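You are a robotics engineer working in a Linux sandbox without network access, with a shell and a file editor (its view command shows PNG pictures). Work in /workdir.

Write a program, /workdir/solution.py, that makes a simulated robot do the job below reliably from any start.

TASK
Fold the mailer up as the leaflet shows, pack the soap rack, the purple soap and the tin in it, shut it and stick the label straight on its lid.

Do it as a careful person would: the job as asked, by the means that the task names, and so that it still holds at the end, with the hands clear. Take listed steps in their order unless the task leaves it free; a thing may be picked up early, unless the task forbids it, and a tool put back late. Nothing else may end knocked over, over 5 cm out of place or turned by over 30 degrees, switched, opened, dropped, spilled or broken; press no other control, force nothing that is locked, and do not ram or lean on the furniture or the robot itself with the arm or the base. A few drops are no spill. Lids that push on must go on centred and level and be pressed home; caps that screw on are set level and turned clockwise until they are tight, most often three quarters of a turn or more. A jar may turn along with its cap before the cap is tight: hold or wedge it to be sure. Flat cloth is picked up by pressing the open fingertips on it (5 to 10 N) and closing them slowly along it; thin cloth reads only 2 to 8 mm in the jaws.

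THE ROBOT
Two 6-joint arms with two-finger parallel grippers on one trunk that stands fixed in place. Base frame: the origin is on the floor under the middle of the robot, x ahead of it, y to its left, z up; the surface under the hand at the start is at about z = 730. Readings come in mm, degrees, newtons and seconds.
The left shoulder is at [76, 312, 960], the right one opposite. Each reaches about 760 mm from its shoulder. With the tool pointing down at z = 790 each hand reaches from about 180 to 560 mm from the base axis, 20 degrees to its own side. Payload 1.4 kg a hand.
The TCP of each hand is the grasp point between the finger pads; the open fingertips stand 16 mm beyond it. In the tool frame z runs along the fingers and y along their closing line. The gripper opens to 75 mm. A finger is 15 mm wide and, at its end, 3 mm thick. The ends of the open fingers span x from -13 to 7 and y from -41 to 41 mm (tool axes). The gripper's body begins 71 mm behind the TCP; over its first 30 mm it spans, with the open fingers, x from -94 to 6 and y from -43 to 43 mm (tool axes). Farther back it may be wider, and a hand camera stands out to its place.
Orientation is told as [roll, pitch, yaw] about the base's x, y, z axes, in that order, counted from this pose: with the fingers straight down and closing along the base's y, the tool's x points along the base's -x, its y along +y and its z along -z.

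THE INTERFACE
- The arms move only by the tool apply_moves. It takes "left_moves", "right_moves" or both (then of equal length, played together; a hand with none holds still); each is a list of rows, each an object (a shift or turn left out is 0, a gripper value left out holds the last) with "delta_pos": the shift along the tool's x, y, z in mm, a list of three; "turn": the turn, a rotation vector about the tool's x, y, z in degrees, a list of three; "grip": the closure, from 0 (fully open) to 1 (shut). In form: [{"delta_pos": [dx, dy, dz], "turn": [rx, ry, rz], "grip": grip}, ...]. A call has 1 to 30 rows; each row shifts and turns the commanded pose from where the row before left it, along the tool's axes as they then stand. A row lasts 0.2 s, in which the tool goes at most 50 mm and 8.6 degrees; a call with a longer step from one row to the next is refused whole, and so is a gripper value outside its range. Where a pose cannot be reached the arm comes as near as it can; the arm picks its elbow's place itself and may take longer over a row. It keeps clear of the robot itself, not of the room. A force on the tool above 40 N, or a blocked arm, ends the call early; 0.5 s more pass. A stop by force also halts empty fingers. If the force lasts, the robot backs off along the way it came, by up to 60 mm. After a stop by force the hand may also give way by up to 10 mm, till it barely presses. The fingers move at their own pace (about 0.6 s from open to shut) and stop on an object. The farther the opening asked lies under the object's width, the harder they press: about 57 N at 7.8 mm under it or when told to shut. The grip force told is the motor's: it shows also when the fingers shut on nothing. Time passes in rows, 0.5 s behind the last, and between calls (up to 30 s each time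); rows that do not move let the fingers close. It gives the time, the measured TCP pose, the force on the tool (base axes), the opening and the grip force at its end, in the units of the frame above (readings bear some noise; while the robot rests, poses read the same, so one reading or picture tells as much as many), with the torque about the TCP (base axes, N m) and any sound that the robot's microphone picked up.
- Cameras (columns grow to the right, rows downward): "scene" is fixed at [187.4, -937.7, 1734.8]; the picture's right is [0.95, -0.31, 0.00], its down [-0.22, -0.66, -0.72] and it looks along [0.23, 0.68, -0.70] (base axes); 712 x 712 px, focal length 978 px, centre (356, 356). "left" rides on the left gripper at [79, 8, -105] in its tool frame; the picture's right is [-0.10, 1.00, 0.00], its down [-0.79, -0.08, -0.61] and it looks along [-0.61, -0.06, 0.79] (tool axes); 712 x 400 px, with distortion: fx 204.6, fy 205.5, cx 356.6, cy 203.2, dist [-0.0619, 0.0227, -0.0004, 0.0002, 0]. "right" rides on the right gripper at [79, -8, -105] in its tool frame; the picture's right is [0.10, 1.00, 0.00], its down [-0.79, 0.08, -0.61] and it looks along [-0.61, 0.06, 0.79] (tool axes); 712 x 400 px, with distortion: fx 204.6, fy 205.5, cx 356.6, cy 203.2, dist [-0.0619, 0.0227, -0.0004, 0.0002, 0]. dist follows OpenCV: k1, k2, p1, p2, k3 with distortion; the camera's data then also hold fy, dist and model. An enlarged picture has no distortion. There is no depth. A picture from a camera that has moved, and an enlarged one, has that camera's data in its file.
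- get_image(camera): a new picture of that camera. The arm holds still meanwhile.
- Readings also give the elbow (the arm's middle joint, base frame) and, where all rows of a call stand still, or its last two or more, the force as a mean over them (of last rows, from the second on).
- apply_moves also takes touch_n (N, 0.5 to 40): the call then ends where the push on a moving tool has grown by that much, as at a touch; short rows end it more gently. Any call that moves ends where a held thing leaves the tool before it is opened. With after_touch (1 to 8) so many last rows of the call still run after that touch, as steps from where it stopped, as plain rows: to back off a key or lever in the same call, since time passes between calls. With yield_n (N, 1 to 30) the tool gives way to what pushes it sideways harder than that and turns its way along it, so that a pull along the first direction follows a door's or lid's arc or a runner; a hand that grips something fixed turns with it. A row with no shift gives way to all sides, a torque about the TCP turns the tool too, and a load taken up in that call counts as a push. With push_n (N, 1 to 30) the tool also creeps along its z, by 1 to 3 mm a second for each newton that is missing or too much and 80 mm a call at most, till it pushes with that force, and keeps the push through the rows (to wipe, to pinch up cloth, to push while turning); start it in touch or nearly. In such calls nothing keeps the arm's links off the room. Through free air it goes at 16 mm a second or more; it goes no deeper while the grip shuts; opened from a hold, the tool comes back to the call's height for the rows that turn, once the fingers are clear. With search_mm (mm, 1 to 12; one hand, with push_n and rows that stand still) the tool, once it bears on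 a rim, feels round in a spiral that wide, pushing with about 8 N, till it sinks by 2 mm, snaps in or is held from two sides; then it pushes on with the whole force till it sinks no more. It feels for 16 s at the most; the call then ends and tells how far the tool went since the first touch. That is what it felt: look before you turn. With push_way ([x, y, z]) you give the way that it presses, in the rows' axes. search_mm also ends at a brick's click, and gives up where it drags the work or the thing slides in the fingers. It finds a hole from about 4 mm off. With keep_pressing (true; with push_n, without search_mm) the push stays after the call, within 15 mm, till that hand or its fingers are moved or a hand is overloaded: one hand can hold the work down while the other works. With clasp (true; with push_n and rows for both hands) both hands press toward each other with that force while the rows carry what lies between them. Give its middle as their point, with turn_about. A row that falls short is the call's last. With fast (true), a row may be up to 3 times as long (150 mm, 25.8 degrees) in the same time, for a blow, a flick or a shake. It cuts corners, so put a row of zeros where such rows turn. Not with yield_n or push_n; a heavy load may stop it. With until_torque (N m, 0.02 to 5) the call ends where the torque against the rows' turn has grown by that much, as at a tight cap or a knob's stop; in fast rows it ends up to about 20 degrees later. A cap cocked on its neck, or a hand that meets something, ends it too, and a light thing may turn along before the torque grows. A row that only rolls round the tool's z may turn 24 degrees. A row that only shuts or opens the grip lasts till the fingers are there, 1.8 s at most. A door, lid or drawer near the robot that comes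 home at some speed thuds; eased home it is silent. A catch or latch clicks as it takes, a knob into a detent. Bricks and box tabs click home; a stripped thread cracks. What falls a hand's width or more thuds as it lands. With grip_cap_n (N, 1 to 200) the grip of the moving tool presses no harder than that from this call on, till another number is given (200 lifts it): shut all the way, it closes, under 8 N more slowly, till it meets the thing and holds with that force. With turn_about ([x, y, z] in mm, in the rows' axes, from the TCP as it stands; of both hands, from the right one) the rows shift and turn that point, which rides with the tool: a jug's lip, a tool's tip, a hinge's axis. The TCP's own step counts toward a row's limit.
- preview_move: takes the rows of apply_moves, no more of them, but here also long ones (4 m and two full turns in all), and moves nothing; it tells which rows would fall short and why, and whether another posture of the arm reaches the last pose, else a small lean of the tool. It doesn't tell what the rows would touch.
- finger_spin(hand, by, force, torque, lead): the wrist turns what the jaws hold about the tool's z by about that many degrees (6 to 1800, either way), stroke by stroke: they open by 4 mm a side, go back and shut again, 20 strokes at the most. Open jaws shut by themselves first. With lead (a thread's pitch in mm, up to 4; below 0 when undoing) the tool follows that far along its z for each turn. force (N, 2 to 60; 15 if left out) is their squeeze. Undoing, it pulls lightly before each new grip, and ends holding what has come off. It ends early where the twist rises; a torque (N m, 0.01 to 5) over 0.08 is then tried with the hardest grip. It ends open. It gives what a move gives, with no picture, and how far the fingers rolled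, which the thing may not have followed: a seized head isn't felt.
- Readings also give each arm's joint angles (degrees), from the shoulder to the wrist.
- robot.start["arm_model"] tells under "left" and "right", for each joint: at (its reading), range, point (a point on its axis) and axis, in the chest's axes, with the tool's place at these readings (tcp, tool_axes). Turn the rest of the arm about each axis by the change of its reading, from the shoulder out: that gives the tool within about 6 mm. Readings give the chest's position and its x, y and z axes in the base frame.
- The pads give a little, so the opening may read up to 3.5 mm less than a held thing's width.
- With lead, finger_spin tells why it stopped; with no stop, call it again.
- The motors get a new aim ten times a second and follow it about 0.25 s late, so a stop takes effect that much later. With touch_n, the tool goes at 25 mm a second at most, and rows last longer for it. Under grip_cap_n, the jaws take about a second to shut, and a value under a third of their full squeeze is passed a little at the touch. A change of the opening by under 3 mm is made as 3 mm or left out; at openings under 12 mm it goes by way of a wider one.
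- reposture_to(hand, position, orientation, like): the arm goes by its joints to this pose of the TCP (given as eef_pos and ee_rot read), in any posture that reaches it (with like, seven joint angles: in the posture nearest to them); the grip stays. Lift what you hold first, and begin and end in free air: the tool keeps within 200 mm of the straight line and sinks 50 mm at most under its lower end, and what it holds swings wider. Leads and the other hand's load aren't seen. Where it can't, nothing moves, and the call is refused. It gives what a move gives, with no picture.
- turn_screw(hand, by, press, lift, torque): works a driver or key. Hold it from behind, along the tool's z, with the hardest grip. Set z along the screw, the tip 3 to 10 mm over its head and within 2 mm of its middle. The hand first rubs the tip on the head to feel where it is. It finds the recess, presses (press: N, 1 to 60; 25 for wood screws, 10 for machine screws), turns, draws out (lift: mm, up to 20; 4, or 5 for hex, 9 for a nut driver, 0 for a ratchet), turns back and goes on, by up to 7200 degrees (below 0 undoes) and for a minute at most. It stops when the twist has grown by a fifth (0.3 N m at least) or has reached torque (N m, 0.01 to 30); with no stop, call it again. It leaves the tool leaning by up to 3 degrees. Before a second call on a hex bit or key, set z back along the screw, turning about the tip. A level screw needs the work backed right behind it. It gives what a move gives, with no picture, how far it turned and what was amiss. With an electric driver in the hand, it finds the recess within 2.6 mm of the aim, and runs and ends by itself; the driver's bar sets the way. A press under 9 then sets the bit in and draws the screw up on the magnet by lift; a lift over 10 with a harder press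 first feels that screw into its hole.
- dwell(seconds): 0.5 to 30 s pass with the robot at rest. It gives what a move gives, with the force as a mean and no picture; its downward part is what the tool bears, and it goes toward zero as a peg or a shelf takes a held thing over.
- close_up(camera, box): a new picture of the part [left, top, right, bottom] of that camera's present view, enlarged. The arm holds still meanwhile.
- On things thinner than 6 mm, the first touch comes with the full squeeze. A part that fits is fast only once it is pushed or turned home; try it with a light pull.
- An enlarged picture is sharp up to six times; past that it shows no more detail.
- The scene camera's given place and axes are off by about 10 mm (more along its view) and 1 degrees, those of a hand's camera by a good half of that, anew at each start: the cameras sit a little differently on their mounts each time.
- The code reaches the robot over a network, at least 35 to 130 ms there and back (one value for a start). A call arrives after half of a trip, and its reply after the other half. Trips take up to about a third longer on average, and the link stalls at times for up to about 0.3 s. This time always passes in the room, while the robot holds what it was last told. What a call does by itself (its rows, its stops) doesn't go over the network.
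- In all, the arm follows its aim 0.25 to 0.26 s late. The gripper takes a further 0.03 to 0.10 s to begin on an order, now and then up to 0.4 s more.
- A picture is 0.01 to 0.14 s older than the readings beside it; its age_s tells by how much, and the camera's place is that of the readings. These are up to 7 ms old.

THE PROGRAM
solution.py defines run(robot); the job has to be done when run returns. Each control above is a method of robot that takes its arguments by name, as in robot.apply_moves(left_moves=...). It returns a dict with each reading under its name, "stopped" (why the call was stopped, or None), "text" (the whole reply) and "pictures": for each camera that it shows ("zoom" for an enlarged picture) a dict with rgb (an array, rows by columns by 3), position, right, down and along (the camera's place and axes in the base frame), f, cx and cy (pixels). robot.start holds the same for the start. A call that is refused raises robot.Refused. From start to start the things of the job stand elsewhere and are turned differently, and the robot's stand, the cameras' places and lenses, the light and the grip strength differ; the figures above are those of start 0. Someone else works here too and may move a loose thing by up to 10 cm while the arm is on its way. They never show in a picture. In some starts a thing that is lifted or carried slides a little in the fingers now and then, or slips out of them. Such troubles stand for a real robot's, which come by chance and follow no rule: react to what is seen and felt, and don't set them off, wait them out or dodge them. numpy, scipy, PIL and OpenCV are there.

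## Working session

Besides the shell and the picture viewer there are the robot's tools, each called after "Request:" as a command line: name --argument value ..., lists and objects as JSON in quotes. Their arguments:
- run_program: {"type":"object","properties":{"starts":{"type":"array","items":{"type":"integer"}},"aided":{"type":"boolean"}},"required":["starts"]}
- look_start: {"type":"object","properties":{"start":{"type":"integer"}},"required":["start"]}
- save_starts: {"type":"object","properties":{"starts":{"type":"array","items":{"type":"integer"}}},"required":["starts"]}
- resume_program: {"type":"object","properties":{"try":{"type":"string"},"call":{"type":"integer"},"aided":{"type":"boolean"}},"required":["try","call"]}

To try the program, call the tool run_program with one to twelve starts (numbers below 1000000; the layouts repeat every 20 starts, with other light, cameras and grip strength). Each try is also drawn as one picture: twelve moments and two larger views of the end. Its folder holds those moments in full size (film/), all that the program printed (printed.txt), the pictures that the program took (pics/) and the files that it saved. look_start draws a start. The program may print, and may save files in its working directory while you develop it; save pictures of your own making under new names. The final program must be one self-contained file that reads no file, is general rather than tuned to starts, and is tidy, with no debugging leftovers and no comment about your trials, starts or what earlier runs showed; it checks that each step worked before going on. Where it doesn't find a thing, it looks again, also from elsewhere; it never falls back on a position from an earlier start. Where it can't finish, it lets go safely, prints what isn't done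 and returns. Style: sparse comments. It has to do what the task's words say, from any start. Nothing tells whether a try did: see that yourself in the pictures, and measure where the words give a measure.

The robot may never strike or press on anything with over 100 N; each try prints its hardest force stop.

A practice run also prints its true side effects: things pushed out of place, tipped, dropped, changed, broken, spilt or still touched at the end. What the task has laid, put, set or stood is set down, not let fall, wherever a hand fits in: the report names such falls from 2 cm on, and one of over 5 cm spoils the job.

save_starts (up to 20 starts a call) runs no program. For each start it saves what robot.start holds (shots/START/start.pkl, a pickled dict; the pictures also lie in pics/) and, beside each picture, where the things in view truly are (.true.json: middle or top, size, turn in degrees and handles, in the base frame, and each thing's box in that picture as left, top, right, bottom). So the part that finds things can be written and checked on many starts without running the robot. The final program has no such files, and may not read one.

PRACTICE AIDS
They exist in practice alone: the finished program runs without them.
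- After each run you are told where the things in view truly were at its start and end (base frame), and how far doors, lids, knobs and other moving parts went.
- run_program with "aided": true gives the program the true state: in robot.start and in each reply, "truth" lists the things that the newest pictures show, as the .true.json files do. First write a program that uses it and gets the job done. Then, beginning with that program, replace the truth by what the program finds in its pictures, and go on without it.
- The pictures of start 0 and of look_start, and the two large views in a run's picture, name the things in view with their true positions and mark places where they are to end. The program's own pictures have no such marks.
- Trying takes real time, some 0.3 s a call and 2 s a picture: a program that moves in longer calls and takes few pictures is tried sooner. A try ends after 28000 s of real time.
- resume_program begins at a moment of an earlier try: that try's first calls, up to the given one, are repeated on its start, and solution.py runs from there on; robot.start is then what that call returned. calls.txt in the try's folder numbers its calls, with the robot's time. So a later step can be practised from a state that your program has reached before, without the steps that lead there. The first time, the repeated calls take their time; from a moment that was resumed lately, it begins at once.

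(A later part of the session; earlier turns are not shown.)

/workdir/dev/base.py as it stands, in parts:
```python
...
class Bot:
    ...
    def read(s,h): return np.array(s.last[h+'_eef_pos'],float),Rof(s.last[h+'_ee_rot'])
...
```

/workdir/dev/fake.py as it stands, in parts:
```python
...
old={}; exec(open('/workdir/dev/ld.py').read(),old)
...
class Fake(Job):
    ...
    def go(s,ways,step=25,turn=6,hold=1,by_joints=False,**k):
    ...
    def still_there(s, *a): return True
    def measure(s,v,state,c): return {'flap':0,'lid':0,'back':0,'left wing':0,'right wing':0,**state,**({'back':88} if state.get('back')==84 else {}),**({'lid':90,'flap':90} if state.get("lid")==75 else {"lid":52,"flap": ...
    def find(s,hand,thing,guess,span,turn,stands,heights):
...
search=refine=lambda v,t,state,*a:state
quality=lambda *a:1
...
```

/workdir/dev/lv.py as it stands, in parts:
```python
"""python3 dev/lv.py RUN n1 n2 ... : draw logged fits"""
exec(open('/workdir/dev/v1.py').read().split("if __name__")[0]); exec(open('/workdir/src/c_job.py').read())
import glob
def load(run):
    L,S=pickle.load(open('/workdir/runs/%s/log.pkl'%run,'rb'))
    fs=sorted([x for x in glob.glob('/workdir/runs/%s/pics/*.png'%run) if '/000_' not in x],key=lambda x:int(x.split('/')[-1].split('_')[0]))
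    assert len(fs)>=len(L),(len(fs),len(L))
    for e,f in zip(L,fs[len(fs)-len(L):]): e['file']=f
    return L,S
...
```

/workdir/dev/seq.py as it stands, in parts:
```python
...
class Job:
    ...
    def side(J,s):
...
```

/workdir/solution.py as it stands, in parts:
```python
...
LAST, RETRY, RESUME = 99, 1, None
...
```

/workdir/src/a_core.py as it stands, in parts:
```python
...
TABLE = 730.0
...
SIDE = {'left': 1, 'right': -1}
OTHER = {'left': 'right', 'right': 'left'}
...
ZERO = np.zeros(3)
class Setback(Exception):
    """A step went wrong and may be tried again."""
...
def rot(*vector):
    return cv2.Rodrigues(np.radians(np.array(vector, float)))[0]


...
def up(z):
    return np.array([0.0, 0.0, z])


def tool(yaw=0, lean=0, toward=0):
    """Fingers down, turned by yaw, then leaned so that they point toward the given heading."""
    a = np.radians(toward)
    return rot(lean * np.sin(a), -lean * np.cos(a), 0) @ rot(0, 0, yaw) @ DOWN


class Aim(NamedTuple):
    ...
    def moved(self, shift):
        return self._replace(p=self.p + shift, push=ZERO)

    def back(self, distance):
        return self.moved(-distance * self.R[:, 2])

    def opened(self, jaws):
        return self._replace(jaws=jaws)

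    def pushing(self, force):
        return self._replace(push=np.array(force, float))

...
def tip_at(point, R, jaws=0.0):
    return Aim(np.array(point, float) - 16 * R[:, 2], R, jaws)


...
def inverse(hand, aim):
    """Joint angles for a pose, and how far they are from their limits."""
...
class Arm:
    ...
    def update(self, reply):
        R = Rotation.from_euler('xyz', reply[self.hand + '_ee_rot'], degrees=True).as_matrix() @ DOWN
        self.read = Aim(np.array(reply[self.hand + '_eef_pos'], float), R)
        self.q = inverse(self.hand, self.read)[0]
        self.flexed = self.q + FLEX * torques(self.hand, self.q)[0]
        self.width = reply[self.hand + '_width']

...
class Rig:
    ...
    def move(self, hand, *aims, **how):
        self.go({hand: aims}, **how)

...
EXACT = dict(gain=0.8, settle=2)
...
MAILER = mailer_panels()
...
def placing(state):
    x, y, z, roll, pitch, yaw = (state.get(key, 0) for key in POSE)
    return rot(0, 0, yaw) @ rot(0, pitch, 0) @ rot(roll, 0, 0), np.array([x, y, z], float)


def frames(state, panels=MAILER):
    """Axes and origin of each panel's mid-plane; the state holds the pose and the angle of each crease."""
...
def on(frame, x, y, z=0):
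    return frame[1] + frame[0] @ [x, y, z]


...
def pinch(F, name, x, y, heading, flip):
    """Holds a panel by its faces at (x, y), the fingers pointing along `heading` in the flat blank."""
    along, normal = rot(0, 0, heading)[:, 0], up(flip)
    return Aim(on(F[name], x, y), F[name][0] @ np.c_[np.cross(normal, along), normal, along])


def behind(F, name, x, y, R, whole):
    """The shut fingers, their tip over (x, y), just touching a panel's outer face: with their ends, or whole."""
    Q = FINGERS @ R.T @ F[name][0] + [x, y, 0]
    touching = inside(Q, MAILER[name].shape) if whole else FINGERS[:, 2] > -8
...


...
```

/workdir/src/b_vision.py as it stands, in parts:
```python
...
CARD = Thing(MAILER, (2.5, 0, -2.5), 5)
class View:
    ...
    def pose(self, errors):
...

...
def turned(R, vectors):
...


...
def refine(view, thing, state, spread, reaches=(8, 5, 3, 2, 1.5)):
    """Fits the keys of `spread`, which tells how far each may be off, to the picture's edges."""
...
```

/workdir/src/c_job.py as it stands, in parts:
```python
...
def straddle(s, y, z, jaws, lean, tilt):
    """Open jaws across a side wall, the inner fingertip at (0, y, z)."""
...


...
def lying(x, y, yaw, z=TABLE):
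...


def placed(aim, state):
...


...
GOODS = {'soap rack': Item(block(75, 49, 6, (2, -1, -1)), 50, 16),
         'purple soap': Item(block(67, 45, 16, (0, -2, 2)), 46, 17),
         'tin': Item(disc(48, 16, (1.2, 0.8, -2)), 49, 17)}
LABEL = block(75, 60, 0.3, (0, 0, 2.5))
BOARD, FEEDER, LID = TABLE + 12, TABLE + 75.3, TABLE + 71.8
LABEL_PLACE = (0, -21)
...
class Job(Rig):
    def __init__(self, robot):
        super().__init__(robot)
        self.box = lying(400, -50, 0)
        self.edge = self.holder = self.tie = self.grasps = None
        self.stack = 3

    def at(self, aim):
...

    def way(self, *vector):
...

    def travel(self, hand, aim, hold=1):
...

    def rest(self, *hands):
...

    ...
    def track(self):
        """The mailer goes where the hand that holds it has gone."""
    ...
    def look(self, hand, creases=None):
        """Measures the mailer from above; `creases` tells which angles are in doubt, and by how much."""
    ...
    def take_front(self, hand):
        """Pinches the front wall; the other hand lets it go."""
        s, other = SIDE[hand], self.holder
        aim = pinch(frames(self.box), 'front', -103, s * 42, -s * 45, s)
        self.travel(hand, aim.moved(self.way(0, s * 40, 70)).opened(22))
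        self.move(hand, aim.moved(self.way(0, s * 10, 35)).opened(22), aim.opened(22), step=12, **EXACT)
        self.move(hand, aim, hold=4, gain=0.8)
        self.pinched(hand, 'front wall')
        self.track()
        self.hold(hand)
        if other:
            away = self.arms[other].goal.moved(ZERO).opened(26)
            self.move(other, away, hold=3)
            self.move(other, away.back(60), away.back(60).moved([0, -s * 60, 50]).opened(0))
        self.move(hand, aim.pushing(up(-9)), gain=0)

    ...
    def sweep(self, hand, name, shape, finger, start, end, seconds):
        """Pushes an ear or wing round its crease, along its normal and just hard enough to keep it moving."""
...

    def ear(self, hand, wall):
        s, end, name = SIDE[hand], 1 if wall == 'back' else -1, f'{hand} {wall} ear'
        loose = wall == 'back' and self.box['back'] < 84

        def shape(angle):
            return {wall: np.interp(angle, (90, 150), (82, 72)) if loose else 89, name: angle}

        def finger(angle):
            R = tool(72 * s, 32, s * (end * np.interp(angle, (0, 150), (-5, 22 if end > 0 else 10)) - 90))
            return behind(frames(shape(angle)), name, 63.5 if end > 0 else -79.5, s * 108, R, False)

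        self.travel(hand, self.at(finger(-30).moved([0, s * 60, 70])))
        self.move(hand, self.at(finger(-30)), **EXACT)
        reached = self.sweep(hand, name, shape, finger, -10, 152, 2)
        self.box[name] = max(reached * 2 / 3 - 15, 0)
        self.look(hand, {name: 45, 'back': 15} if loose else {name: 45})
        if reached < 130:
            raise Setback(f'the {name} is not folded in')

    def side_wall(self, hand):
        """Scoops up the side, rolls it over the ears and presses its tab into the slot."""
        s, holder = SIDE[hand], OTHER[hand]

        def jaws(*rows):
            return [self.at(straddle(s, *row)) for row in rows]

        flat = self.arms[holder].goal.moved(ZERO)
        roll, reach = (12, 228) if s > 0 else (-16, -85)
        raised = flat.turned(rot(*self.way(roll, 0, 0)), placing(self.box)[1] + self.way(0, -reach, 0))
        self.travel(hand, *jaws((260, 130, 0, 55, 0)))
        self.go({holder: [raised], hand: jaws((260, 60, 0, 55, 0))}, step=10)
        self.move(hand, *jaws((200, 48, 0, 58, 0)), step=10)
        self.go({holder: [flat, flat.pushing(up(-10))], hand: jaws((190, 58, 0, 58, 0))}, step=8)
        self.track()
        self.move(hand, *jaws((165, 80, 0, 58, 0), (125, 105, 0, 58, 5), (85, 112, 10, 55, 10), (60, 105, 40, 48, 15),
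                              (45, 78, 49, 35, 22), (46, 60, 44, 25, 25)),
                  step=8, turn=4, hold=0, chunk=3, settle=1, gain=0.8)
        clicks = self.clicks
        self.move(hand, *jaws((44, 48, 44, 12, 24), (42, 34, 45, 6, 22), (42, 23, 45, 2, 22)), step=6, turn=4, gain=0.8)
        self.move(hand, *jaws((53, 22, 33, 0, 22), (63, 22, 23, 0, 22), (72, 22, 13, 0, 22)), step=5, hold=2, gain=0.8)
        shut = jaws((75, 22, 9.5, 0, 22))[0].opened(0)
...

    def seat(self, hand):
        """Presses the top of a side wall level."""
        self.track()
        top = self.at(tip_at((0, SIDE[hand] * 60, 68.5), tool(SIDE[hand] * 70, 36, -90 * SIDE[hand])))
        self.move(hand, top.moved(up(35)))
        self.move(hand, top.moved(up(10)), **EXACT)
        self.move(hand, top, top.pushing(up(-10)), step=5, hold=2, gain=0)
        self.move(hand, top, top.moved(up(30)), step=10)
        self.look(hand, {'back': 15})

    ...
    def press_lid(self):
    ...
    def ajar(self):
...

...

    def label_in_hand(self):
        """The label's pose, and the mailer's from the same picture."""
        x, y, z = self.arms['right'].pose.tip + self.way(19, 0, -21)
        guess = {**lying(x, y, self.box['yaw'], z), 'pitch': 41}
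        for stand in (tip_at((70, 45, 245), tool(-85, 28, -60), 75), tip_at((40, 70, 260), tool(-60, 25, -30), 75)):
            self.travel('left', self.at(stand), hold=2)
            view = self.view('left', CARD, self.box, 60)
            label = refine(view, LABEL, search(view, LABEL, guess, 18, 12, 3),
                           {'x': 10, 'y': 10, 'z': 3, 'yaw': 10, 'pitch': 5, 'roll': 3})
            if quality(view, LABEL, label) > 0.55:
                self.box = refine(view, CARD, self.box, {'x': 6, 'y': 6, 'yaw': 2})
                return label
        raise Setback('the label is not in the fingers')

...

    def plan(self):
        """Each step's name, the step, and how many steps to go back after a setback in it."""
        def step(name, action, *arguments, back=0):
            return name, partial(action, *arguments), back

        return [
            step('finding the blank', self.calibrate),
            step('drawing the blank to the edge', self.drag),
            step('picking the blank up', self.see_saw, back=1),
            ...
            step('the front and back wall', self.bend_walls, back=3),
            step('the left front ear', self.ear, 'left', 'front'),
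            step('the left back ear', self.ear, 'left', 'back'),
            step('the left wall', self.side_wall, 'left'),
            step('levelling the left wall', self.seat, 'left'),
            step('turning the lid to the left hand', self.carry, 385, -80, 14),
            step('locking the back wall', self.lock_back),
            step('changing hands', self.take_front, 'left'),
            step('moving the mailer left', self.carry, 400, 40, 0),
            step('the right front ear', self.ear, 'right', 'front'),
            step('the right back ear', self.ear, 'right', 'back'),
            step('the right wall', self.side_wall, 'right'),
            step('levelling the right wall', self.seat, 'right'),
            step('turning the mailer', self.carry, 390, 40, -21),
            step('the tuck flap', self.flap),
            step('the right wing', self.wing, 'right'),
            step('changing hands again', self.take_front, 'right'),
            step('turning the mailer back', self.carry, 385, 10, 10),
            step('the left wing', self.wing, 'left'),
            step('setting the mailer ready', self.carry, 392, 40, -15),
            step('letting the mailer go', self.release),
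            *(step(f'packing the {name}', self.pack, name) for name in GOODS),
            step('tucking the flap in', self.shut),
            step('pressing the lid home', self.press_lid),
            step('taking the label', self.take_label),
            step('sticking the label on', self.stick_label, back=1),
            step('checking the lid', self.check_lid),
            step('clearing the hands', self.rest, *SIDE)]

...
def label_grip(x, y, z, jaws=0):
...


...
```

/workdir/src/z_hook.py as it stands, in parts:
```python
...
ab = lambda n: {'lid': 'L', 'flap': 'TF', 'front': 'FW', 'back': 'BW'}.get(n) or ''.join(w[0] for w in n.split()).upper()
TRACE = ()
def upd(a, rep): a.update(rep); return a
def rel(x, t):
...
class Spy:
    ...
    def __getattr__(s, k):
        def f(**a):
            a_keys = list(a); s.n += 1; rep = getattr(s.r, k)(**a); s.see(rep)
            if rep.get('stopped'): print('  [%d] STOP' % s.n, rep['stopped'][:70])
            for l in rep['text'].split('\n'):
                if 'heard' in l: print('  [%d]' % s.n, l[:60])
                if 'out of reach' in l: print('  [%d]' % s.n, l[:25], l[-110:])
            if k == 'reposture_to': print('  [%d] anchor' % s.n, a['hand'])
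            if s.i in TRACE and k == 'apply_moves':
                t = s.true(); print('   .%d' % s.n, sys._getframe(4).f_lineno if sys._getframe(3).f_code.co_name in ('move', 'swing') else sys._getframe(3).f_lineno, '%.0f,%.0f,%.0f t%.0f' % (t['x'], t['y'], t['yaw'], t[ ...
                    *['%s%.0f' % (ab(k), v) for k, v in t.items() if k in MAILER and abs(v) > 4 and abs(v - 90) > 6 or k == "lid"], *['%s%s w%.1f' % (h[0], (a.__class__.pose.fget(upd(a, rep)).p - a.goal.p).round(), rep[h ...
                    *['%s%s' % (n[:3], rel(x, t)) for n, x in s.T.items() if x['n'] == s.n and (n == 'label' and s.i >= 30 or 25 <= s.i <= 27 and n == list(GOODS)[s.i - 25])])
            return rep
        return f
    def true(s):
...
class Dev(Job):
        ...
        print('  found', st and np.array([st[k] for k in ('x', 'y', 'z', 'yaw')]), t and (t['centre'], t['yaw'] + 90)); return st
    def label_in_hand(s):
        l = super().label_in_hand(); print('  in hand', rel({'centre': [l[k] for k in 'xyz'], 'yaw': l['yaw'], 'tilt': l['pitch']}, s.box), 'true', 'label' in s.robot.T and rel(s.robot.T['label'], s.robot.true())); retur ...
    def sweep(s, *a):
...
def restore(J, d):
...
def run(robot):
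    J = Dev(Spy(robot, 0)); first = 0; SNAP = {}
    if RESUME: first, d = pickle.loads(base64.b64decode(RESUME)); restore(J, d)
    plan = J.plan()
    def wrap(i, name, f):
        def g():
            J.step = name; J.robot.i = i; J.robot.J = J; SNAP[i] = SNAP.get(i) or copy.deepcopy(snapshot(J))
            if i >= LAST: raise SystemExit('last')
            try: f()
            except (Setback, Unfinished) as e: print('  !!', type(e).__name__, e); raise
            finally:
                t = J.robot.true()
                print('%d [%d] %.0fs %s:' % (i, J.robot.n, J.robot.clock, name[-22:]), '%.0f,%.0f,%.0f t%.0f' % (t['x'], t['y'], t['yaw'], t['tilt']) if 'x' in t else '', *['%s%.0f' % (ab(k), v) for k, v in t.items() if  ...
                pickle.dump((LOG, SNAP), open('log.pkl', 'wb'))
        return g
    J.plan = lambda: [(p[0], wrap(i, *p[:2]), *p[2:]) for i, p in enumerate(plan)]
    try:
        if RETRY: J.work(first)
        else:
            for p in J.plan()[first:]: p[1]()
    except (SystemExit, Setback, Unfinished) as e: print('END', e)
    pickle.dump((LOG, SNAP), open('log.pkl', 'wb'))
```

View /workdir/v/m.png

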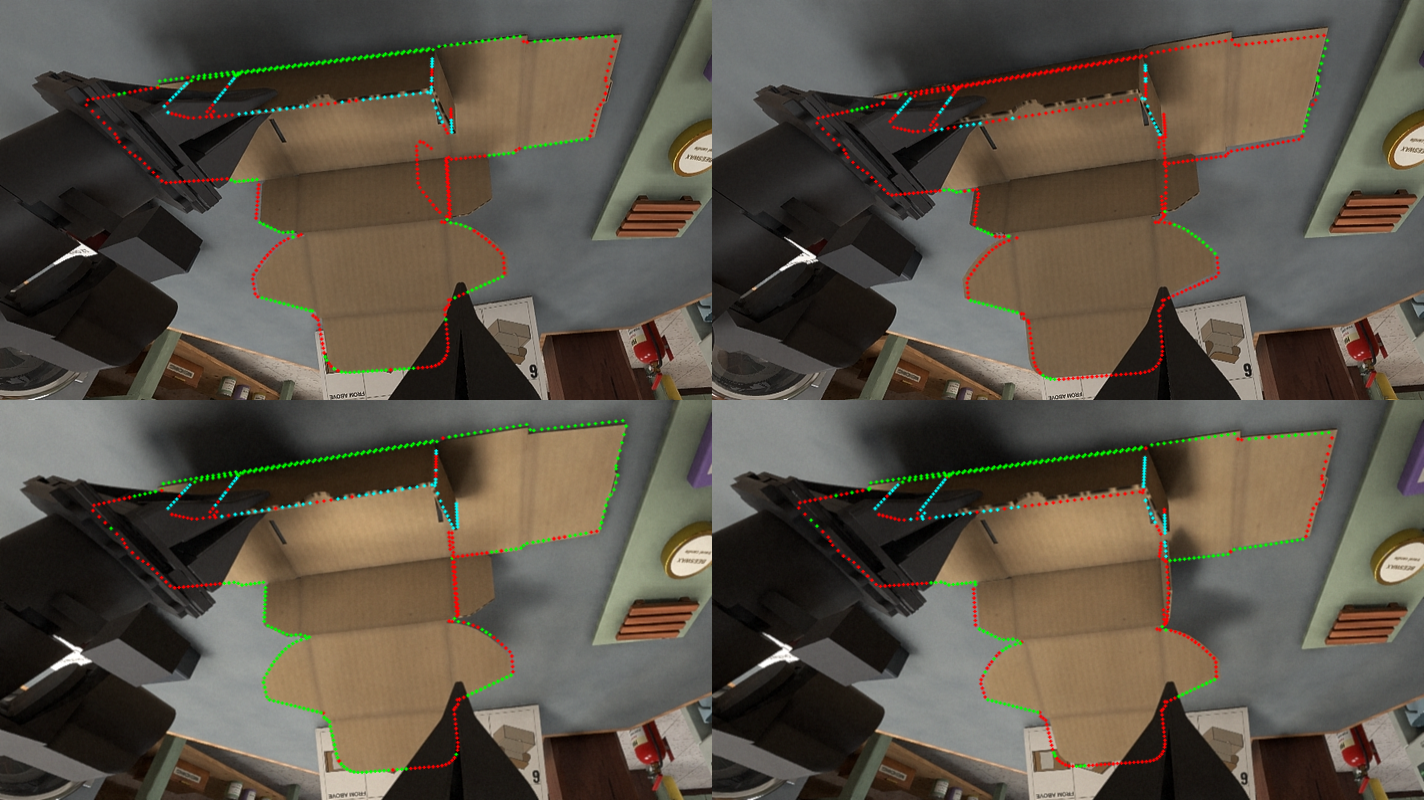

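```bash
cd /workdir && grep -n "def gap" -A22 dev/ld.py; grep -n "def hand_pts" -A14 dev/ld.py; grep -n "def clear" -A16 dev/ld.py; sed -n 478,503p runs/076_start0/calls.txt | tr '\n' ';'; tail -c 1200 runs/076_start0/printed.txt
```

```text
12:def hand_pts(h,p,R,w):
13-    q,m=ik(h,p,R); S,k=spheres(h,q,w); sel=(k>=1)&(k!=6)&(k!=7)&(k!=8)
14-    pl=np.array([(x,y,z) for x in np.linspace(-96,8,11) for y in np.linspace(-43,43,9) for z in(-62,-85)])
15-    A=np.r_[finger_pts(w,4),pl]@R.T+p
16-    return np.r_[A,S[sel]],np.r_[np.zeros(len(A)),RAD[k[sel]]]
17-def pdist(P,poly):
18-    poly=np.array(poly,float); a=poly; b=np.roll(poly,-1,0); d=b-a
19-    t=np.clip(((P[:,None,:2]-a)*d).sum(2)/(d*d).sum(1),0,1); e=np.linalg.norm(P[:,None,:2]-a-t[...,None]*d,axis=2).min(1)
20-    x,y=P[:,0:1],P[:,1:2]; ins=((((a[:,1]>y)!=(b[:,1]>y))&(x<a[:,0]+(y-a[:,1])*d[:,0]/np.where(d[:,1]==0,1e-9,d[:,1]))).sum(1)%2)==1
21-    return ins,e
22-def clear(h,p,R,w,F,lim=12):
23-    P,r=hand_pts(h,p,R,w); out={}
24-    for n,(Rn,pn) in F.items():
25-        if w>0 and abs((p-pn)@Rn[:,2])<1.5 and abs(R[:,1]@Rn[:,2])>.99: continue
26-        Q=(P-pn)@Rn; ins,e=pdist(Q,PANELS[n][3]); dz=np.abs(Q[:,2])-1.4
22:def clear(h,p,R,w,F,lim=12):
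23-    P,r=hand_pts(h,p,R,w); out={}
24-    for n,(Rn,pn) in F.items():
25-        if w>0 and abs((p-pn)@Rn[:,2])<1.5 and abs(R[:,1]@Rn[:,2])>.99: continue
26-        Q=(P-pn)@Rn; ins,e=pdist(Q,PANELS[n][3]); dz=np.abs(Q[:,2])-1.4
27-        d=np.where(ins,dz,np.hypot(e,np.maximum(dz,0)))-r; m=d.min()
28-        near=ins&(np.abs(Q[:,2])<2.5+r)
29-        if m<0 and near.any():
30-            m=-min((Q[ins,2]+r[ins]).max()+1.4,(-Q[ins,2]+r[ins]).max()+1.4,(e+r)[near].max())
31-        if m<lim: out[n]=round(float(m))
32-    return out
33-def draw(name,scenes,size=330,span=520,ctr=(390,-55,810)):
34-    rows=[]
35-    for F,hands in scenes:
36-        ims=[]
37-        for U in (np.array([[0,-1,0],[-1,0,0]]),np.array([[0,-1,0],[0,0,-1]]),np.array([[1,0,0],[0,0,-1]])):
38-            im=np.full((size,size,3),255,'u1'); pr=lambda X:(((np.array(X,float)-ctr)@U.T)*size/span+size/2).round().astype(int)
478 784.2 s apply_moves;479 788.5 s apply_moves;480 789.5 s apply_moves;481 790.3 s apply_moves;482 791.1 s apply_moves;483 795.0 s apply_moves;484 795.1 s close_up;485 796.2 s apply_moves;486 797.0 s apply_moves;487 797.9 s apply_moves;488 799.3 s apply_moves;489 800.1 s apply_moves;490 801.5 s apply_moves;491 802.5 s apply_moves;492 803.9 s apply_moves;493 804.7 s apply_moves;494 806.1 s apply_moves;495 806.9 s apply_moves;496 808.0 s apply_moves;497 808.8 s apply_moves;498 810.6 s apply_moves;499 812.5 s apply_moves;500 814.9 s apply_moves;501 816.2 s apply_moves;502 817.8 s apply_moves;503 819.4 s apply_moves;cking the soap rack: 403,45,-15 t0 L-36 TF83
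  found [372.3 256.1 742.9 -95.2] ([374.0, 263.0, 750.0], -4.0)
  [403] q0.88 d-5,-6,-1.1 L-40/-36
26 [403] 662s acking the purple soap: 403,45,-15 t0 L-36 TF83
  found [455.2 242.6 743.   -0. ] ([459.0, 251.0, 750.0], -18.0)
  [428] q0.88 d-5,-6,-1.1 L-41/-37
27 [428] 692s packing the tin: 403,45,-15 t0 L-37 TF81
  [452] q0.74 d-6,-6,-1.1 L40/58 TF110/111
28 [452] 739s tucking the flap in: 383,49,-15 t0 L58 TF111
  [465] q0.83 d-5,-4,-0.9 L88/91
29 [465] 763s pressing the lid home: 386,48,-15 t0
  found [ 420.4 -404.9  805.2    1.9] ([437.0, -395.0, 806.0], 3.0)
30 [478] 784s taking the label: 386,48,-15 t0
  in hand [  8. -17. 113.] y1 t42 true [  8. -18. 113.] y0 t42
  [501] right hand out of reach,  ached as far as the arm can: row 1 (row 1: the arm would meet the other arm; short by 30.0 mm and 6.0 degrees)
31 [502] 816s sticking the label on: 
  [511] anchor right
  found None ([370.0, 25.0, 811.0], -18.0)
  !! Unfinished the label cannot be found
30 [518] 838s taking the label: 374,46,-18 t0 L78 TF100
Stopped because the label cannot be found. Not done: taking the label, sticking the label on, checking the lid, clearing the hands
```

View /workdir/runs/076_start0/film.png

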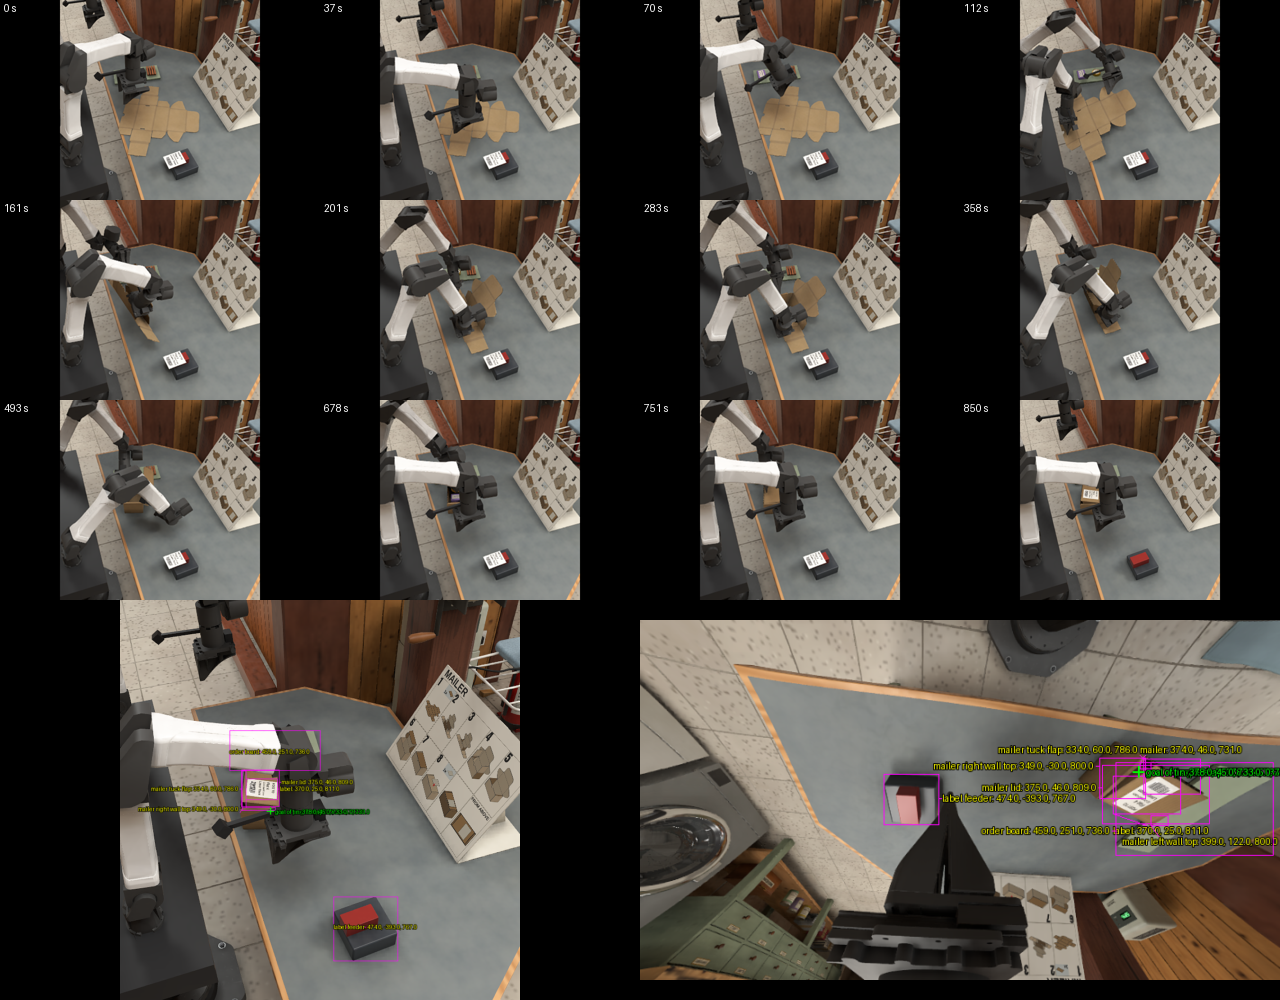

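```bash
cd /workdir && grep -n "def gap" -A12 dev/*.py | head -30; cat > dev/q8.py <<'E'
import sys; sys.argv=sys.argv[:1]
exec(open('/workdir/dev/fake.py').read().split("if __name__")[0])
import itertools
res=[]
boxes=[lying(386,48,-15),lying(375,40,-19),lying(395,40,-11)]
def rights(box):
    W=lambda *v:placing(box)[0]@v
    low=placed(label_grip(-28,-21,84),box)
    return [low.opened(11),low.moved(W(-26,0,-4)),low.moved(W(-41,0,8)),low.moved(W(-43,-40,30))]
for yaw,lean,tw in itertools.product((-90,-75,-60,-45,-30,0,30,60),(25,35,45,55),(-70,-90,-110,-130,-150)):
    g=m=b=z=999
    for box in boxes:
        f=placed(tip_at((22,-21,72),tool(yaw,lean,tw)),box)
        c=old['chk']('left',f.p,f.R,0); m=min(m,c[0]); b=min(b,c[1]); z=min(z,c[3])
        if m<10: break
        for r in rights(box): g=min(g,old['gap'](inverse('left',f)[0],inverse('right',r)[0],0,11)[0])
    if m>=10 or (yaw,lean,tw)==(-60,30,-110): res.append((round(g),round(m),round(b),round(z),yaw,lean,tw))
for r in sorted(res)[::-1][:25]: print(r)
E
timeout 500 python3 dev/q8.py
```

```text
dev/col.py:28:def gap(ql,qr,wl=0,wr=0,rad=None):
dev/col.py-29-    rad=RAD if rad is None else rad
dev/col.py-30-    A,a=spheres('left',ql,wl); B,b=spheres('right',qr,wr)
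dev/col.py-31-    D=np.linalg.norm(A[:,None]-B[None],axis=2)-rad[a][:,None]-rad[b][None]; i,j=np.unravel_index(D.argmin(),D.shape)
dev/col.py-32-    return D[i,j],a[i],b[j]
(33, 44, 202, 94, -75, 45, -90)
(32, 47, 197, 121, -75, 35, -90)
(32, 45, 173, 145, -90, 25, -90)
(32, 44, 180, 120, -90, 35, -90)
(32, 33, 205, 66, -75, 55, -90)
(31, 44, 204, 98, -60, 45, -90)
(31, 33, 208, 71, -60, 55, -90)
(30, 33, 193, 65, -90, 55, -90)
(29, 46, 181, 115, 60, 35, -90)
(29, 43, 174, 131, 60, 25, -90)
(29, 41, 187, 93, -90, 45, -90)
(28, 46, 199, 125, -60, 35, -90)
(28, 43, 192, 146, -75, 25, -90)
(27, 44, 203, 107, -45, 45, -90)
(27, 43, 187, 97, 60, 45, -90)
(27, 33, 205, 81, -45, 55, -90)
(26, 57, 176, 146, -75, 25, -70)
(25, 33, 192, 77, 60, 55, -90)
(24, 44, 200, 132, -45, 35, -90)
(24, 41, 150, 135, 60, 25, -70)
(24, 33, 188, 95, -30, 55, -90)
(23, 60, 181, 120, -60, 35, -70)
(23, 41, 195, 149, -60, 25, -90)
(22, 55, 181, 145, -60, 25, -70)
(22, 50, 156, 149, -90, 25, -70)
```

```bash
cd /workdir && python3 - <<'E'
p='src/c_job.py'; s=open(p).read()
def rep(a,b,n=1):
    global s
    assert s.count(a)==n,(a,s.count(a)); s=s.replace(a,b)
def between(a,b,new):
    global s
    i=s.index(a); j=s.index(b,i); s=s[:i]+new+s[j:]
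rep('''            self.move(other, away.back(60), away.back(60).moved([0, -s * 60, 50]).opened(0))
''','''            self.move(other, away.back(65), step=15, hold=2)
            self.move(other, away.back(65).moved([0, -s * 60, 30]))
''')
between('    def ear(self','    def seat(self','''    def ear(self, hand, wall):
        s, end, name = SIDE[hand], 1 if wall == 'back' else -1, f'{hand} {wall} ear'
        loose = wall == 'back' and self.box['back'] < 84

        def shape(angle):
            return {wall: np.interp(angle, (-20, 30, 90, 150), (self.box['back'], 80, 82, 72)) if loose else 89, name: angle}

        def finger(angle):
            R = tool(72 * s, 32, s * (end * np.interp(angle, (0, 150), (-5, 22 if end > 0 else 10)) - 90))
            return behind(frames(shape(angle)), name, 63.5 if end > 0 else -79.5, s * 108, R, False)

        start = finger(-20).moved([end * (14 if loose else 7), 0, 0])
        self.travel(hand, self.at(start.moved([0, s * 60, 70])))
        self.move(hand, self.at(start), **EXACT)
        self.sweep(hand, name, shape, finger, -25, 152 if end > 0 else 162, 3)
        self.box[name] = 60
        self.look(hand, {name: 60, 'back': 15} if loose else {name: 60})
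        if self.box[name] < 66:
            raise Setback(f'the {name} is not folded in')

    def jaws(self, hand, *rows):
        return [self.at(straddle(SIDE[hand], *row)) for row in rows]

    def scoop(self, hand):
        """The other hand tilts the mailer so that the fingers get under its flat side."""
        s, holder = SIDE[hand], OTHER[hand]
        flat = self.arms[holder].goal.moved(ZERO)
        roll, reach = (12, 228) if s > 0 else (-16, -85)
        raised = flat.turned(rot(*self.way(roll, 0, 0)), placing(self.box)[1] + self.way(0, -reach, 0))
        self.travel(hand, *self.jaws(hand, (260, 130, 0, 55, 0)))
        self.go({holder: [raised], hand: self.jaws(hand, (260, 60, 0, 55, 0))}, step=10)
        self.move(hand, *self.jaws(hand, (200, 48, 0, 58, 0)), step=10)
        self.go({holder: [flat, flat.pushing(up(-10))], hand: self.jaws(hand, (190, 58, 0, 58, 0))}, step=8)
        self.track()

    def side_wall(self, hand):
        """Raises the side against the ears, rolls it over them and presses its tab into the slot."""
        s, jaws, servo = SIDE[hand], partial(self.jaws, hand), dict(step=8, turn=4, hold=0, chunk=3, settle=1, gain=0.8)
        if self.box.get(hand + ' outer', 0) < 15:
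            self.scoop(hand)
            self.move(hand, *jaws((165, 58, 0, 58, 0), (132, 54, 0, 58, 0), (106, 56, 0, 58, 3)), **servo)
            self.move(hand, jaws((86, 58, 0, 58, 5))[0].pushing(self.way(0, -2 * s, 0)), step=6, hold=3, gain=0.5)
            self.move(hand, *jaws((86, 110, 5, 55, 10), (60, 105, 40, 48, 15), (45, 78, 49, 35, 22)), **servo)
        else:
            self.travel(hand, *jaws((150, 150, 70, 45, 10)))
            self.move(hand, *jaws((145, 68, 70, 45, 10)), step=15, gain=0.8)
            self.move(hand, *jaws((95, 72, 70, 45, 10), (72, 91, 70, 45, 10), (51, 99, 70, 45, 15), (40, 91, 60, 40, 20),
                                  (45, 78, 49, 35, 22)), **servo)
        self.move(hand, *jaws((46, 60, 44, 25, 25)), **servo)
        clicks = self.clicks
        self.move(hand, *jaws((44, 48, 44, 12, 24), (42, 34, 45, 6, 22), (42, 23, 45, 2, 22)), step=6, turn=4, gain=0.8)
        self.move(hand, *jaws((53, 22, 33, 0, 22), (63, 22, 23, 0, 22)), step=5, hold=0, gain=0.8)
        for squeeze, push in ((6, 16), (9, 22), (4, 20)):
            self.move(hand, *jaws((72, 22, 13, 0, 22)), step=5, hold=2, gain=0.8)
            shut = jaws((75, 22, 9.5, 0, 22))[0].opened(0)
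            self.move(hand, shut, hold=5, gain=0.8, grip_cap_n=squeeze)
            self.move(hand, shut.pushing(up(-push)), hold=2, gain=0.8)
            self.move(hand, shut)
            self.move(hand, *jaws((70, 22, 20, 0, 22)), hold=2, grip_cap_n=200)
            if self.clicks > clicks:
                break
        self.move(hand, *jaws((70, 95, 20, 0, 22)))
        self.box.update({f'{hand} {name}': 90 for name in ('front ear', 'back ear', 'outer', 'top', 'inner')})
        if self.clicks == clicks:
            self.box.update({hand + ' outer': 40, hand + ' top': 60, hand + ' inner': 50})
            self.look(hand, {hand + ' outer': 39, hand + ' top': 60, hand + ' inner': 60})
            raise Setback(f'the tab of the {hand} wall has not clicked home')

''')
between('    def label_in_hand(self','    def plan(self','''    def bring_label(self):
        """Holds the label over the lid and measures both in one picture."""
        aim = self.at(label_grip(LABEL_PLACE[0] - 12, LABEL_PLACE[1], 135))
        self.travel('right', aim)
        self.move('right', aim, **EXACT)
        x, y, z = self.arms['right'].pose.tip + self.way(19, 0, -21)
        guess = {**lying(x, y, self.box['yaw'], z), 'pitch': 41}
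        for stand in (tip_at((70, 45, 245), tool(-85, 28, -60), 75), tip_at((40, 70, 260), tool(-60, 25, -30), 75)):
            self.travel('left', self.at(stand), hold=2)
            view = self.view('left', CARD, self.box, 60)
            self.label = refine(view, LABEL, search(view, LABEL, guess, 18, 12, 3),
                                {'x': 10, 'y': 10, 'z': 3, 'yaw': 10, 'pitch': 5, 'roll': 3})
            if quality(view, LABEL, self.label) > 0.55:
                self.box = refine(view, CARD, self.box, {'x': 6, 'y': 6, 'yaw': 2})
                return
        raise Setback('the label is not in the fingers')

    def lay_label(self):
        """Sets the label's far edge on the lid, lowers the rest and lets go while the left hand holds it down."""
        (x, y), label = LABEL_PLACE, self.label
        edge = on(placing(label), 37.5, 0)
        goal = placing(self.box)[1] + self.way(x + 36, y, LID - TABLE)
        aim = self.arms['right'].pose.turned(rot(0, 0, self.box['yaw'] - label['yaw']), edge).moved(goal - edge)
        arm = aim.tip - goal
        self.move('right', aim.moved(up(10)), **EXACT)
        for angle in (0, 9, 18, 27, label['pitch'] - 12):
            lowered = aim.moved(rot(*self.way(0, -angle, 0)) @ arm - arm - up(2))
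            self.move('right', lowered, step=5, gain=0.8, settle=1)
        self.travel('left', self.lid_finger(x + 32, y + 100).moved(up(60)))
        self.dab(x + 22, y)
        self.move('right', lowered.opened(11), hold=3)
        self.move('right', *(lowered.moved(self.way(-dx, 0, dz)).opened(11) for dx, dz in ((6, -2), (26, -4), (41, 8))),
                  step=4)
        self.move('left', self.lid_finger(x + 22, y), self.lid_finger(x + 22, y + 20).moved(up(30)),
                  self.lid_finger(x + 22, y + 100).moved(up(60)), step=12)
        self.move('right', lowered.moved(self.way(-45, -100, 60)))
        self.rest('right')

    def lid_finger(self, x, y):
        return self.at(tip_at((x, y, LID - TABLE), tool(-75, 38, -90)))

    def dab(self, x, y):
        finger = self.lid_finger(x, y)
        self.move('left', finger.moved(up(24)), **EXACT)
        self.move('left', finger, finger.pushing(up(-6)), step=5, hold=2, gain=0)

    def press_label(self):
        """The last dabs are at the front, because a touch near its crease can spring the lid."""
        x, y = LABEL_PLACE
        self.look('left', {'lid': 15})
        self.travel('left', self.lid_finger(x, y).moved(up(60)))
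        for dx, dy in ((0, 0), (26, -18), (26, 18), (-26, 18), (-26, -18), (-28, 0)):
            self.dab(x + dx, y + dy)
            self.move('left', self.lid_finger(x + dx, y + dy), self.lid_finger(x + dx, y + dy).moved(up(24)), step=8, hold=0)
        self.move('left', self.lid_finger(x - 28, y).moved(up(70)))

    def check_lid(self):
        if self.ajar():
            self.press_lid()

''')
rep('''            step('sticking the label on', self.stick_label, back=1),
''','''            step('bringing the label to the lid', self.bring_label, back=1),
            step('laying the label on', self.lay_label, back=-1),
            step('pressing the label on', self.press_label),
''')
rep("self.edge = self.holder = self.tie = self.grasps = None","self.edge = self.holder = self.tie = self.grasps = self.label = None")
open(p,'w').write(s)

p='src/z_hook.py'; s=open(p).read()
i=s.index("            if s.i in TRACE and k"); j=s.index("            return rep")
s=s[:i]+'''            if k == 'apply_moves' and hasattr(s, 'J'):
                t = s.true(); f = sys._getframe(1)
                while f.f_code.co_name in ('play', 'go', 'move', 'swing', 'travel', 'rest'): f = f.f_back
                def armtxt(h):
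                    A = upd(s.J.arms[h], rep); P = A.pose; B = placing(s.J.box)
                    return '%s@%s e%s w%.1f f%s' % (h[0], ((P.tip - B[1]) @ B[0]).round().astype(int), ((P.p - A.goal.p) @ B[0]).round().astype(int), rep[h + '_width'], np.round(rep[h + '_ft_force']).astype(int))
                line = ' '.join(['%d.%d %s:%d' % (s.i, s.n, f.f_code.co_name[:7], f.f_lineno), '%.0f,%.0f,%.0f t%.0f' % (t['x'], t['y'], t['yaw'], t['tilt']) if 'x' in t else '',
                    *['%s%.0f' % (ab(k), v) for k, v in sorted(t.items()) if k in MAILER and abs(v) > 4 and abs(v - 90) > 2 or k == "lid"], *[armtxt(h) for h in SIDE if h + '_moves' in a_keys],
                    *['%s%s' % (n[:3], rel(x, t)) for n, x in s.T.items() if x['n'] == s.n and (n == 'label' and s.i >= 30 or 25 <= s.i <= 27 and n == list(GOODS)[s.i - 25])],
                    'CLICK' * ('click' in rep['text']), 'STOP' * bool(rep.get('stopped'))])
                open('trace.txt', 'a').write(' '.join(line.split()).replace('[ ', '[') + '\\n')
                if s.i in TRACE: print('  ', ' '.join(line.split()))
'''+s[j:]
rep('''    def label_in_hand(s):
        l = super().label_in_hand(); print''','''    def bring_label(s):
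        super().bring_label(); l = s.label; print''')
rep('''    if RESUME: first, d = pickle.loads(base64.b64decode(RESUME)); restore(J, d)
''','''    global LAST
    if RESUME and robot.start['clock'] > 0:
        first, LAST, d = min(pickle.loads(base64.b64decode(RESUME)), key=lambda r: sum(np.linalg.norm(r[2]['arms'][h]['read'][1][0] - robot.start[h + '_eef_pos']) for h in SIDE)); restore(J, d)
''')
open(p,'w').write(s)
E
cat > build.sh <<'E'
#!/bin/bash
# ./build.sh final | ./build.sh dev LAST RETRY [rundir step last]...
cd /workdir
if [ "$1" = final ]; then cat src/a_core.py src/b_vision.py src/c_job.py > solution.py; exit; fi
cat src/a_core.py src/b_vision.py src/c_job.py src/z_hook.py $EXTRA > solution.py
python3 - "$@" >> solution.py <<'P'
import sys,pickle,base64
a=sys.argv; r=[]
for k in range(4,len(a),3):
    d=pickle.load(open('runs/%s/log.pkl'%a[k],'rb'))[1][int(a[k+1])]; r.append((int(a[k+1]),int(a[k+2]),d)); print('resume',a[k],'call',d['n'],file=sys.stderr)
import os; print('LAST, RETRY, RESUME = %s, %s, %r'%(a[2],a[3],r and base64.b64encode(pickle.dumps(r)).decode())); print('TRACE = [%s]'%os.environ.get('TRACE',''))
P
E
sed -i "s/\*\*({'back':88} if/**{k:80 for k in c if 'ear' in k},**({'back':88} if/" dev/fake.py
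timeout 550 python3 dev/fake.py 1 '[5,6,7,11,13,14,15,20,31,32,33,34]' 1 2>&1 | tail -22
```

```text
1 scoop:382 lr  n7 m29 b133 z46,37 g288 {} {'BOARD': 8}
1 scoop:384 lr  n6 m30 b133 z42,47 g222 {} {'BOARD': 19}
1 take_front:317 r  n8 m40 b93 z42,69 g20 {} {}
1 take_front:318 r  n1 m43 b103 z42,69 g19 {} {}
1 take_front:324 l  n3 m27 b149 z42,69 g21 {} {}
1 take_front:326 l  n3 m3 b172 z98,125 g97 {} {}
1 time 723.8000000000001
```

```bash
cd /workdir && sed -i 's/away.back(65).moved(\[0, -s \* 60, 30\])/away.back(65).moved([25, -s * 70, 20])/' src/c_job.py && cat > dev/q9.py <<'E'
import sys; sys.argv=sys.argv[:1]
exec(open('/workdir/dev/fake.py').read().split("if __name__")[0])
import os
J=Fake(1,0); plan=J.plan()
for i,(name,step,_) in enumerate(plan[:21]):
    o=sys.stdout
    if i not in (11,20,5,6,13,14): sys.stdout=open(os.devnull,'w')
    J.verbose=3 if i in (11,20) else 2 if i in (5,6,13,14) else 0
    if i in (7,15):
        sys.stdout=o; J.verbose=3; J.box[('left' if i==7 else 'right')+' outer']=40
    step(); sys.stdout=o
E
timeout 550 python3 dev/q9.py | cut -c1-150 | grep -v "side_wall:4[01][0-9] .* n[12] " | head -70
```

```text
1 side_wall:396 l J n7 m30 b130 z99,184 g80 {'LIW': 8} {}
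1 side_wall:397 l  n6 m46 b123 z17,102 g183 {'LIW': 7} {}
1 side_wall:398 l  n18 m47 b104 z17,103 g92 {'LIW': -27, 'LOW': -7, 'LWT': -3, 'LBE': 3, 'LFE': 9} {}
1 side_wall:400 l  n3 m61 b94 z40,110 g87 {'LFE': 4, 'LBE': 5} {}
1 side_wall:402 l  n8 m62 b88 z19,102 g53 {'LFE': -9, 'LBE': 3, 'LOW': 8} {}
1 side_wall:408 l  n4 m62 b88 z20,102 g60 {'LFE': -11, 'LBE': 4, 'LOW': 13} {}
1 side_wall:409 l  n4 m62 b88 z20,102 g60 {'LFE': -11, 'LBE': 4, 'LOW': 13} {}
1 side_wall:413 l  n3 m49 b88 z44,127 g66 {'LFE': 2, 'LBE': 13} {}
1 take_front:316 l J n14 m24 b80 z112,139 g57 {} {}
1 take_front:317 l  n8 m47 b101 z42,69 g43 {'LWT': 8, 'LIW': 8, 'LFE': 12, 'LOW': 13} {}
1 take_front:318 l  n1 m51 b107 z42,69 g48 {'FW': -13, 'LFE': 12, 'LOW': 12, 'LWT': 8, 'LIW': 8} {}
1 take_front:324 r  n3 m36 b150 z40,87 g48 {} {}
1 take_front:325 r  n5 m37 b152 z51,98 g61 {} {}
1 take_front:326 r  n4 m32 b164 z100,147 g105 {} {}
1 take_front:327 l  n3 m51 b107 z42,69 g154 {} {}
1 side_wall:396 r J n7 m33 b130 z99,184 g84 {'RIW': 8} {}
1 side_wall:397 r  n6 m44 b123 z17,102 g162 {'RIW': 7} {}
1 side_wall:398 r  n18 m45 b104 z17,103 g70 {'RIW': -27, 'RLW': 3, 'ROW': -7, 'RWT': -3, 'RBE': -3, 'RFE': 9} {}
1 side_wall:400 r  n3 m56 b94 z40,110 g67 {'RFE': 4, 'RBE': -4, 'RLW': 6} {}
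1 side_wall:402 r  n8 m58 b88 z19,102 g50 {'RFE': -9, 'RBE': -8, 'RLW': 9, 'ROW': 8, 'L': 11} {}
1 side_wall:408 r  n4 m67 b88 z20,102 g57 {'L': 11, 'RFE': -11, 'RBE': -3, 'RLW': 11, 'ROW': 13} {}
1 side_wall:409 r  n4 m67 b88 z20,102 g57 {'L': 11, 'RFE': -11, 'RBE': -3, 'RLW': 11, 'ROW': 13} {}
1 side_wall:413 r  n3 m54 b88 z44,127 g46 {'RFE': 2, 'RBE': 2} {}
1 take_front:316 r J n14 m25 b66 z112,139 g66 {} {}
1 take_front:317 r  n8 m40 b93 z42,69 g20 {'RWT': 8, 'RIW': 8, 'RFE': 12, 'ROW': 13} {}
1 take_front:318 r  n1 m43 b103 z42,69 g19 {'FW': -13, 'RFE': 12, 'ROW': 12, 'RWT': 8, 'RIW': 8} {}
1 take_front:324 l  n3 m27 b149 z42,69 g21 {'LFE': 12, 'LOW': 13, 'LWT': 8, 'LIW': 8} {}
1 take_front:325 l  n5 m16 b152 z51,78 g31 {'LFE': 12, 'LOW': 13, 'LWT': 8, 'LIW': 8} {}
1 take_front:326 l  n4 m1 b177 z93,120 g96 {} {}
1 take_front:327 r  n3 m43 b103 z42,69 g152 {} {}
```

```bash
cd /workdir && python3 - <<'E'
p='src/c_job.py'; s=open(p).read()
s=s.replace("            self.move(other, away.back(65).moved([25, -s * 70, 20]))\n","            self.rest(other)\n")
s=s.replace("pinch(frames(self.box), 'front', -103, s * 42, -s * 45, s)","pinch(frames(self.box), 'front', -104, s * 42, -s * 47, s)")
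open(p,'w').write(s)
E
timeout 550 python3 dev/q9.py | cut -c1-150 | grep take_front; timeout 300 python3 dev/fake.py 1 'range(11,25)' 1 | tail; ./build.sh dev 99 1 076_start3 15 17
```

```text
1 take_front:316 l J n14 m24 b79 z113,135 g59 {} {}
1 take_front:317 l  n8 m45 b100 z43,65 g46 {'LWT': 8, 'LIW': 8, 'LFE': 11, 'LOW': 12} {}
1 take_front:318 l  n1 m49 b105 z44,65 g50 {'FW': -13, 'LFE': 11, 'LOW': 12, 'LWT': 7, 'LIW': 8} {}
1 take_front:324 r  n3 m36 b150 z40,87 g50 {} {}
1 take_front:325 r  n5 m37 b152 z51,98 g62 {} {}
1 take_front:326 r J n11 m16 b146 z104,156 g101 {} {}
1 take_front:327 l  n3 m49 b105 z44,65 g249 {} {}
1 take_front:316 r J n14 m25 b64 z113,135 g69 {} {}
1 take_front:317 r  n8 m38 b93 z43,65 g27 {'RWT': 8, 'RIW': 8, 'RFE': 11, 'ROW': 12} {}
1 take_front:318 r  n1 m42 b98 z44,65 g26 {'FW': -13, 'RFE': 11, 'ROW': 12, 'RWT': 7, 'RIW': 8} {}
1 take_front:324 l  n3 m26 b150 z43,65 g28 {'LFE': 12, 'LOW': 12, 'LWT': 8, 'LIW': 8} {}
1 take_front:325 l  n5 m14 b153 z52,74 g37 {'LFE': 12, 'LOW': 12, 'LWT': 8, 'LIW': 8} {}
1 take_front:326 l J n16 m16 b146 z94,122 g93 {} {}
1 take_front:327 r  n3 m42 b98 z44,65 g275 {} {}
1 scoop:382 lr  n7 m29 b133 z48,33 g292 {} {'BOARD': 4}
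1 scoop:384 lr  n6 m30 b133 z44,43 g223 {} {'BOARD': 15}
1 flap:458 r J n14 m20 b163 z183,222 g79 {'TF': 11} {}
1 wing:492 l  n6 m26 b207 z45,91 g184 {} {'BOARD': 17}
1 time 487.6
resume 076_start3 call 242
```

```bash
cd /workdir && sed -i "s/self.carry, 400, 40, 0)/self.carry, 400, 28, 0)/" src/c_job.py && timeout 300 python3 dev/fake.py 1 'range(12,19)' 1 | tail; ./build.sh dev 99 1 076_start3 15 17
```

```text
1 scoop:382 lr  n7 m26 b133 z48,33 g292 {} {'BOARD': 4, 'FEED': 10}
1 scoop:383 r  n7 m30 b133 z46,79 g249 {} {'FEED': 16}
1 scoop:384 lr  n6 m30 b133 z44,43 g223 {} {'BOARD': 15}
1 flap:458 r J n14 m20 b163 z183,222 g79 {'TF': 11} {}
1 time 397.6
resume 076_start3 call 242
```

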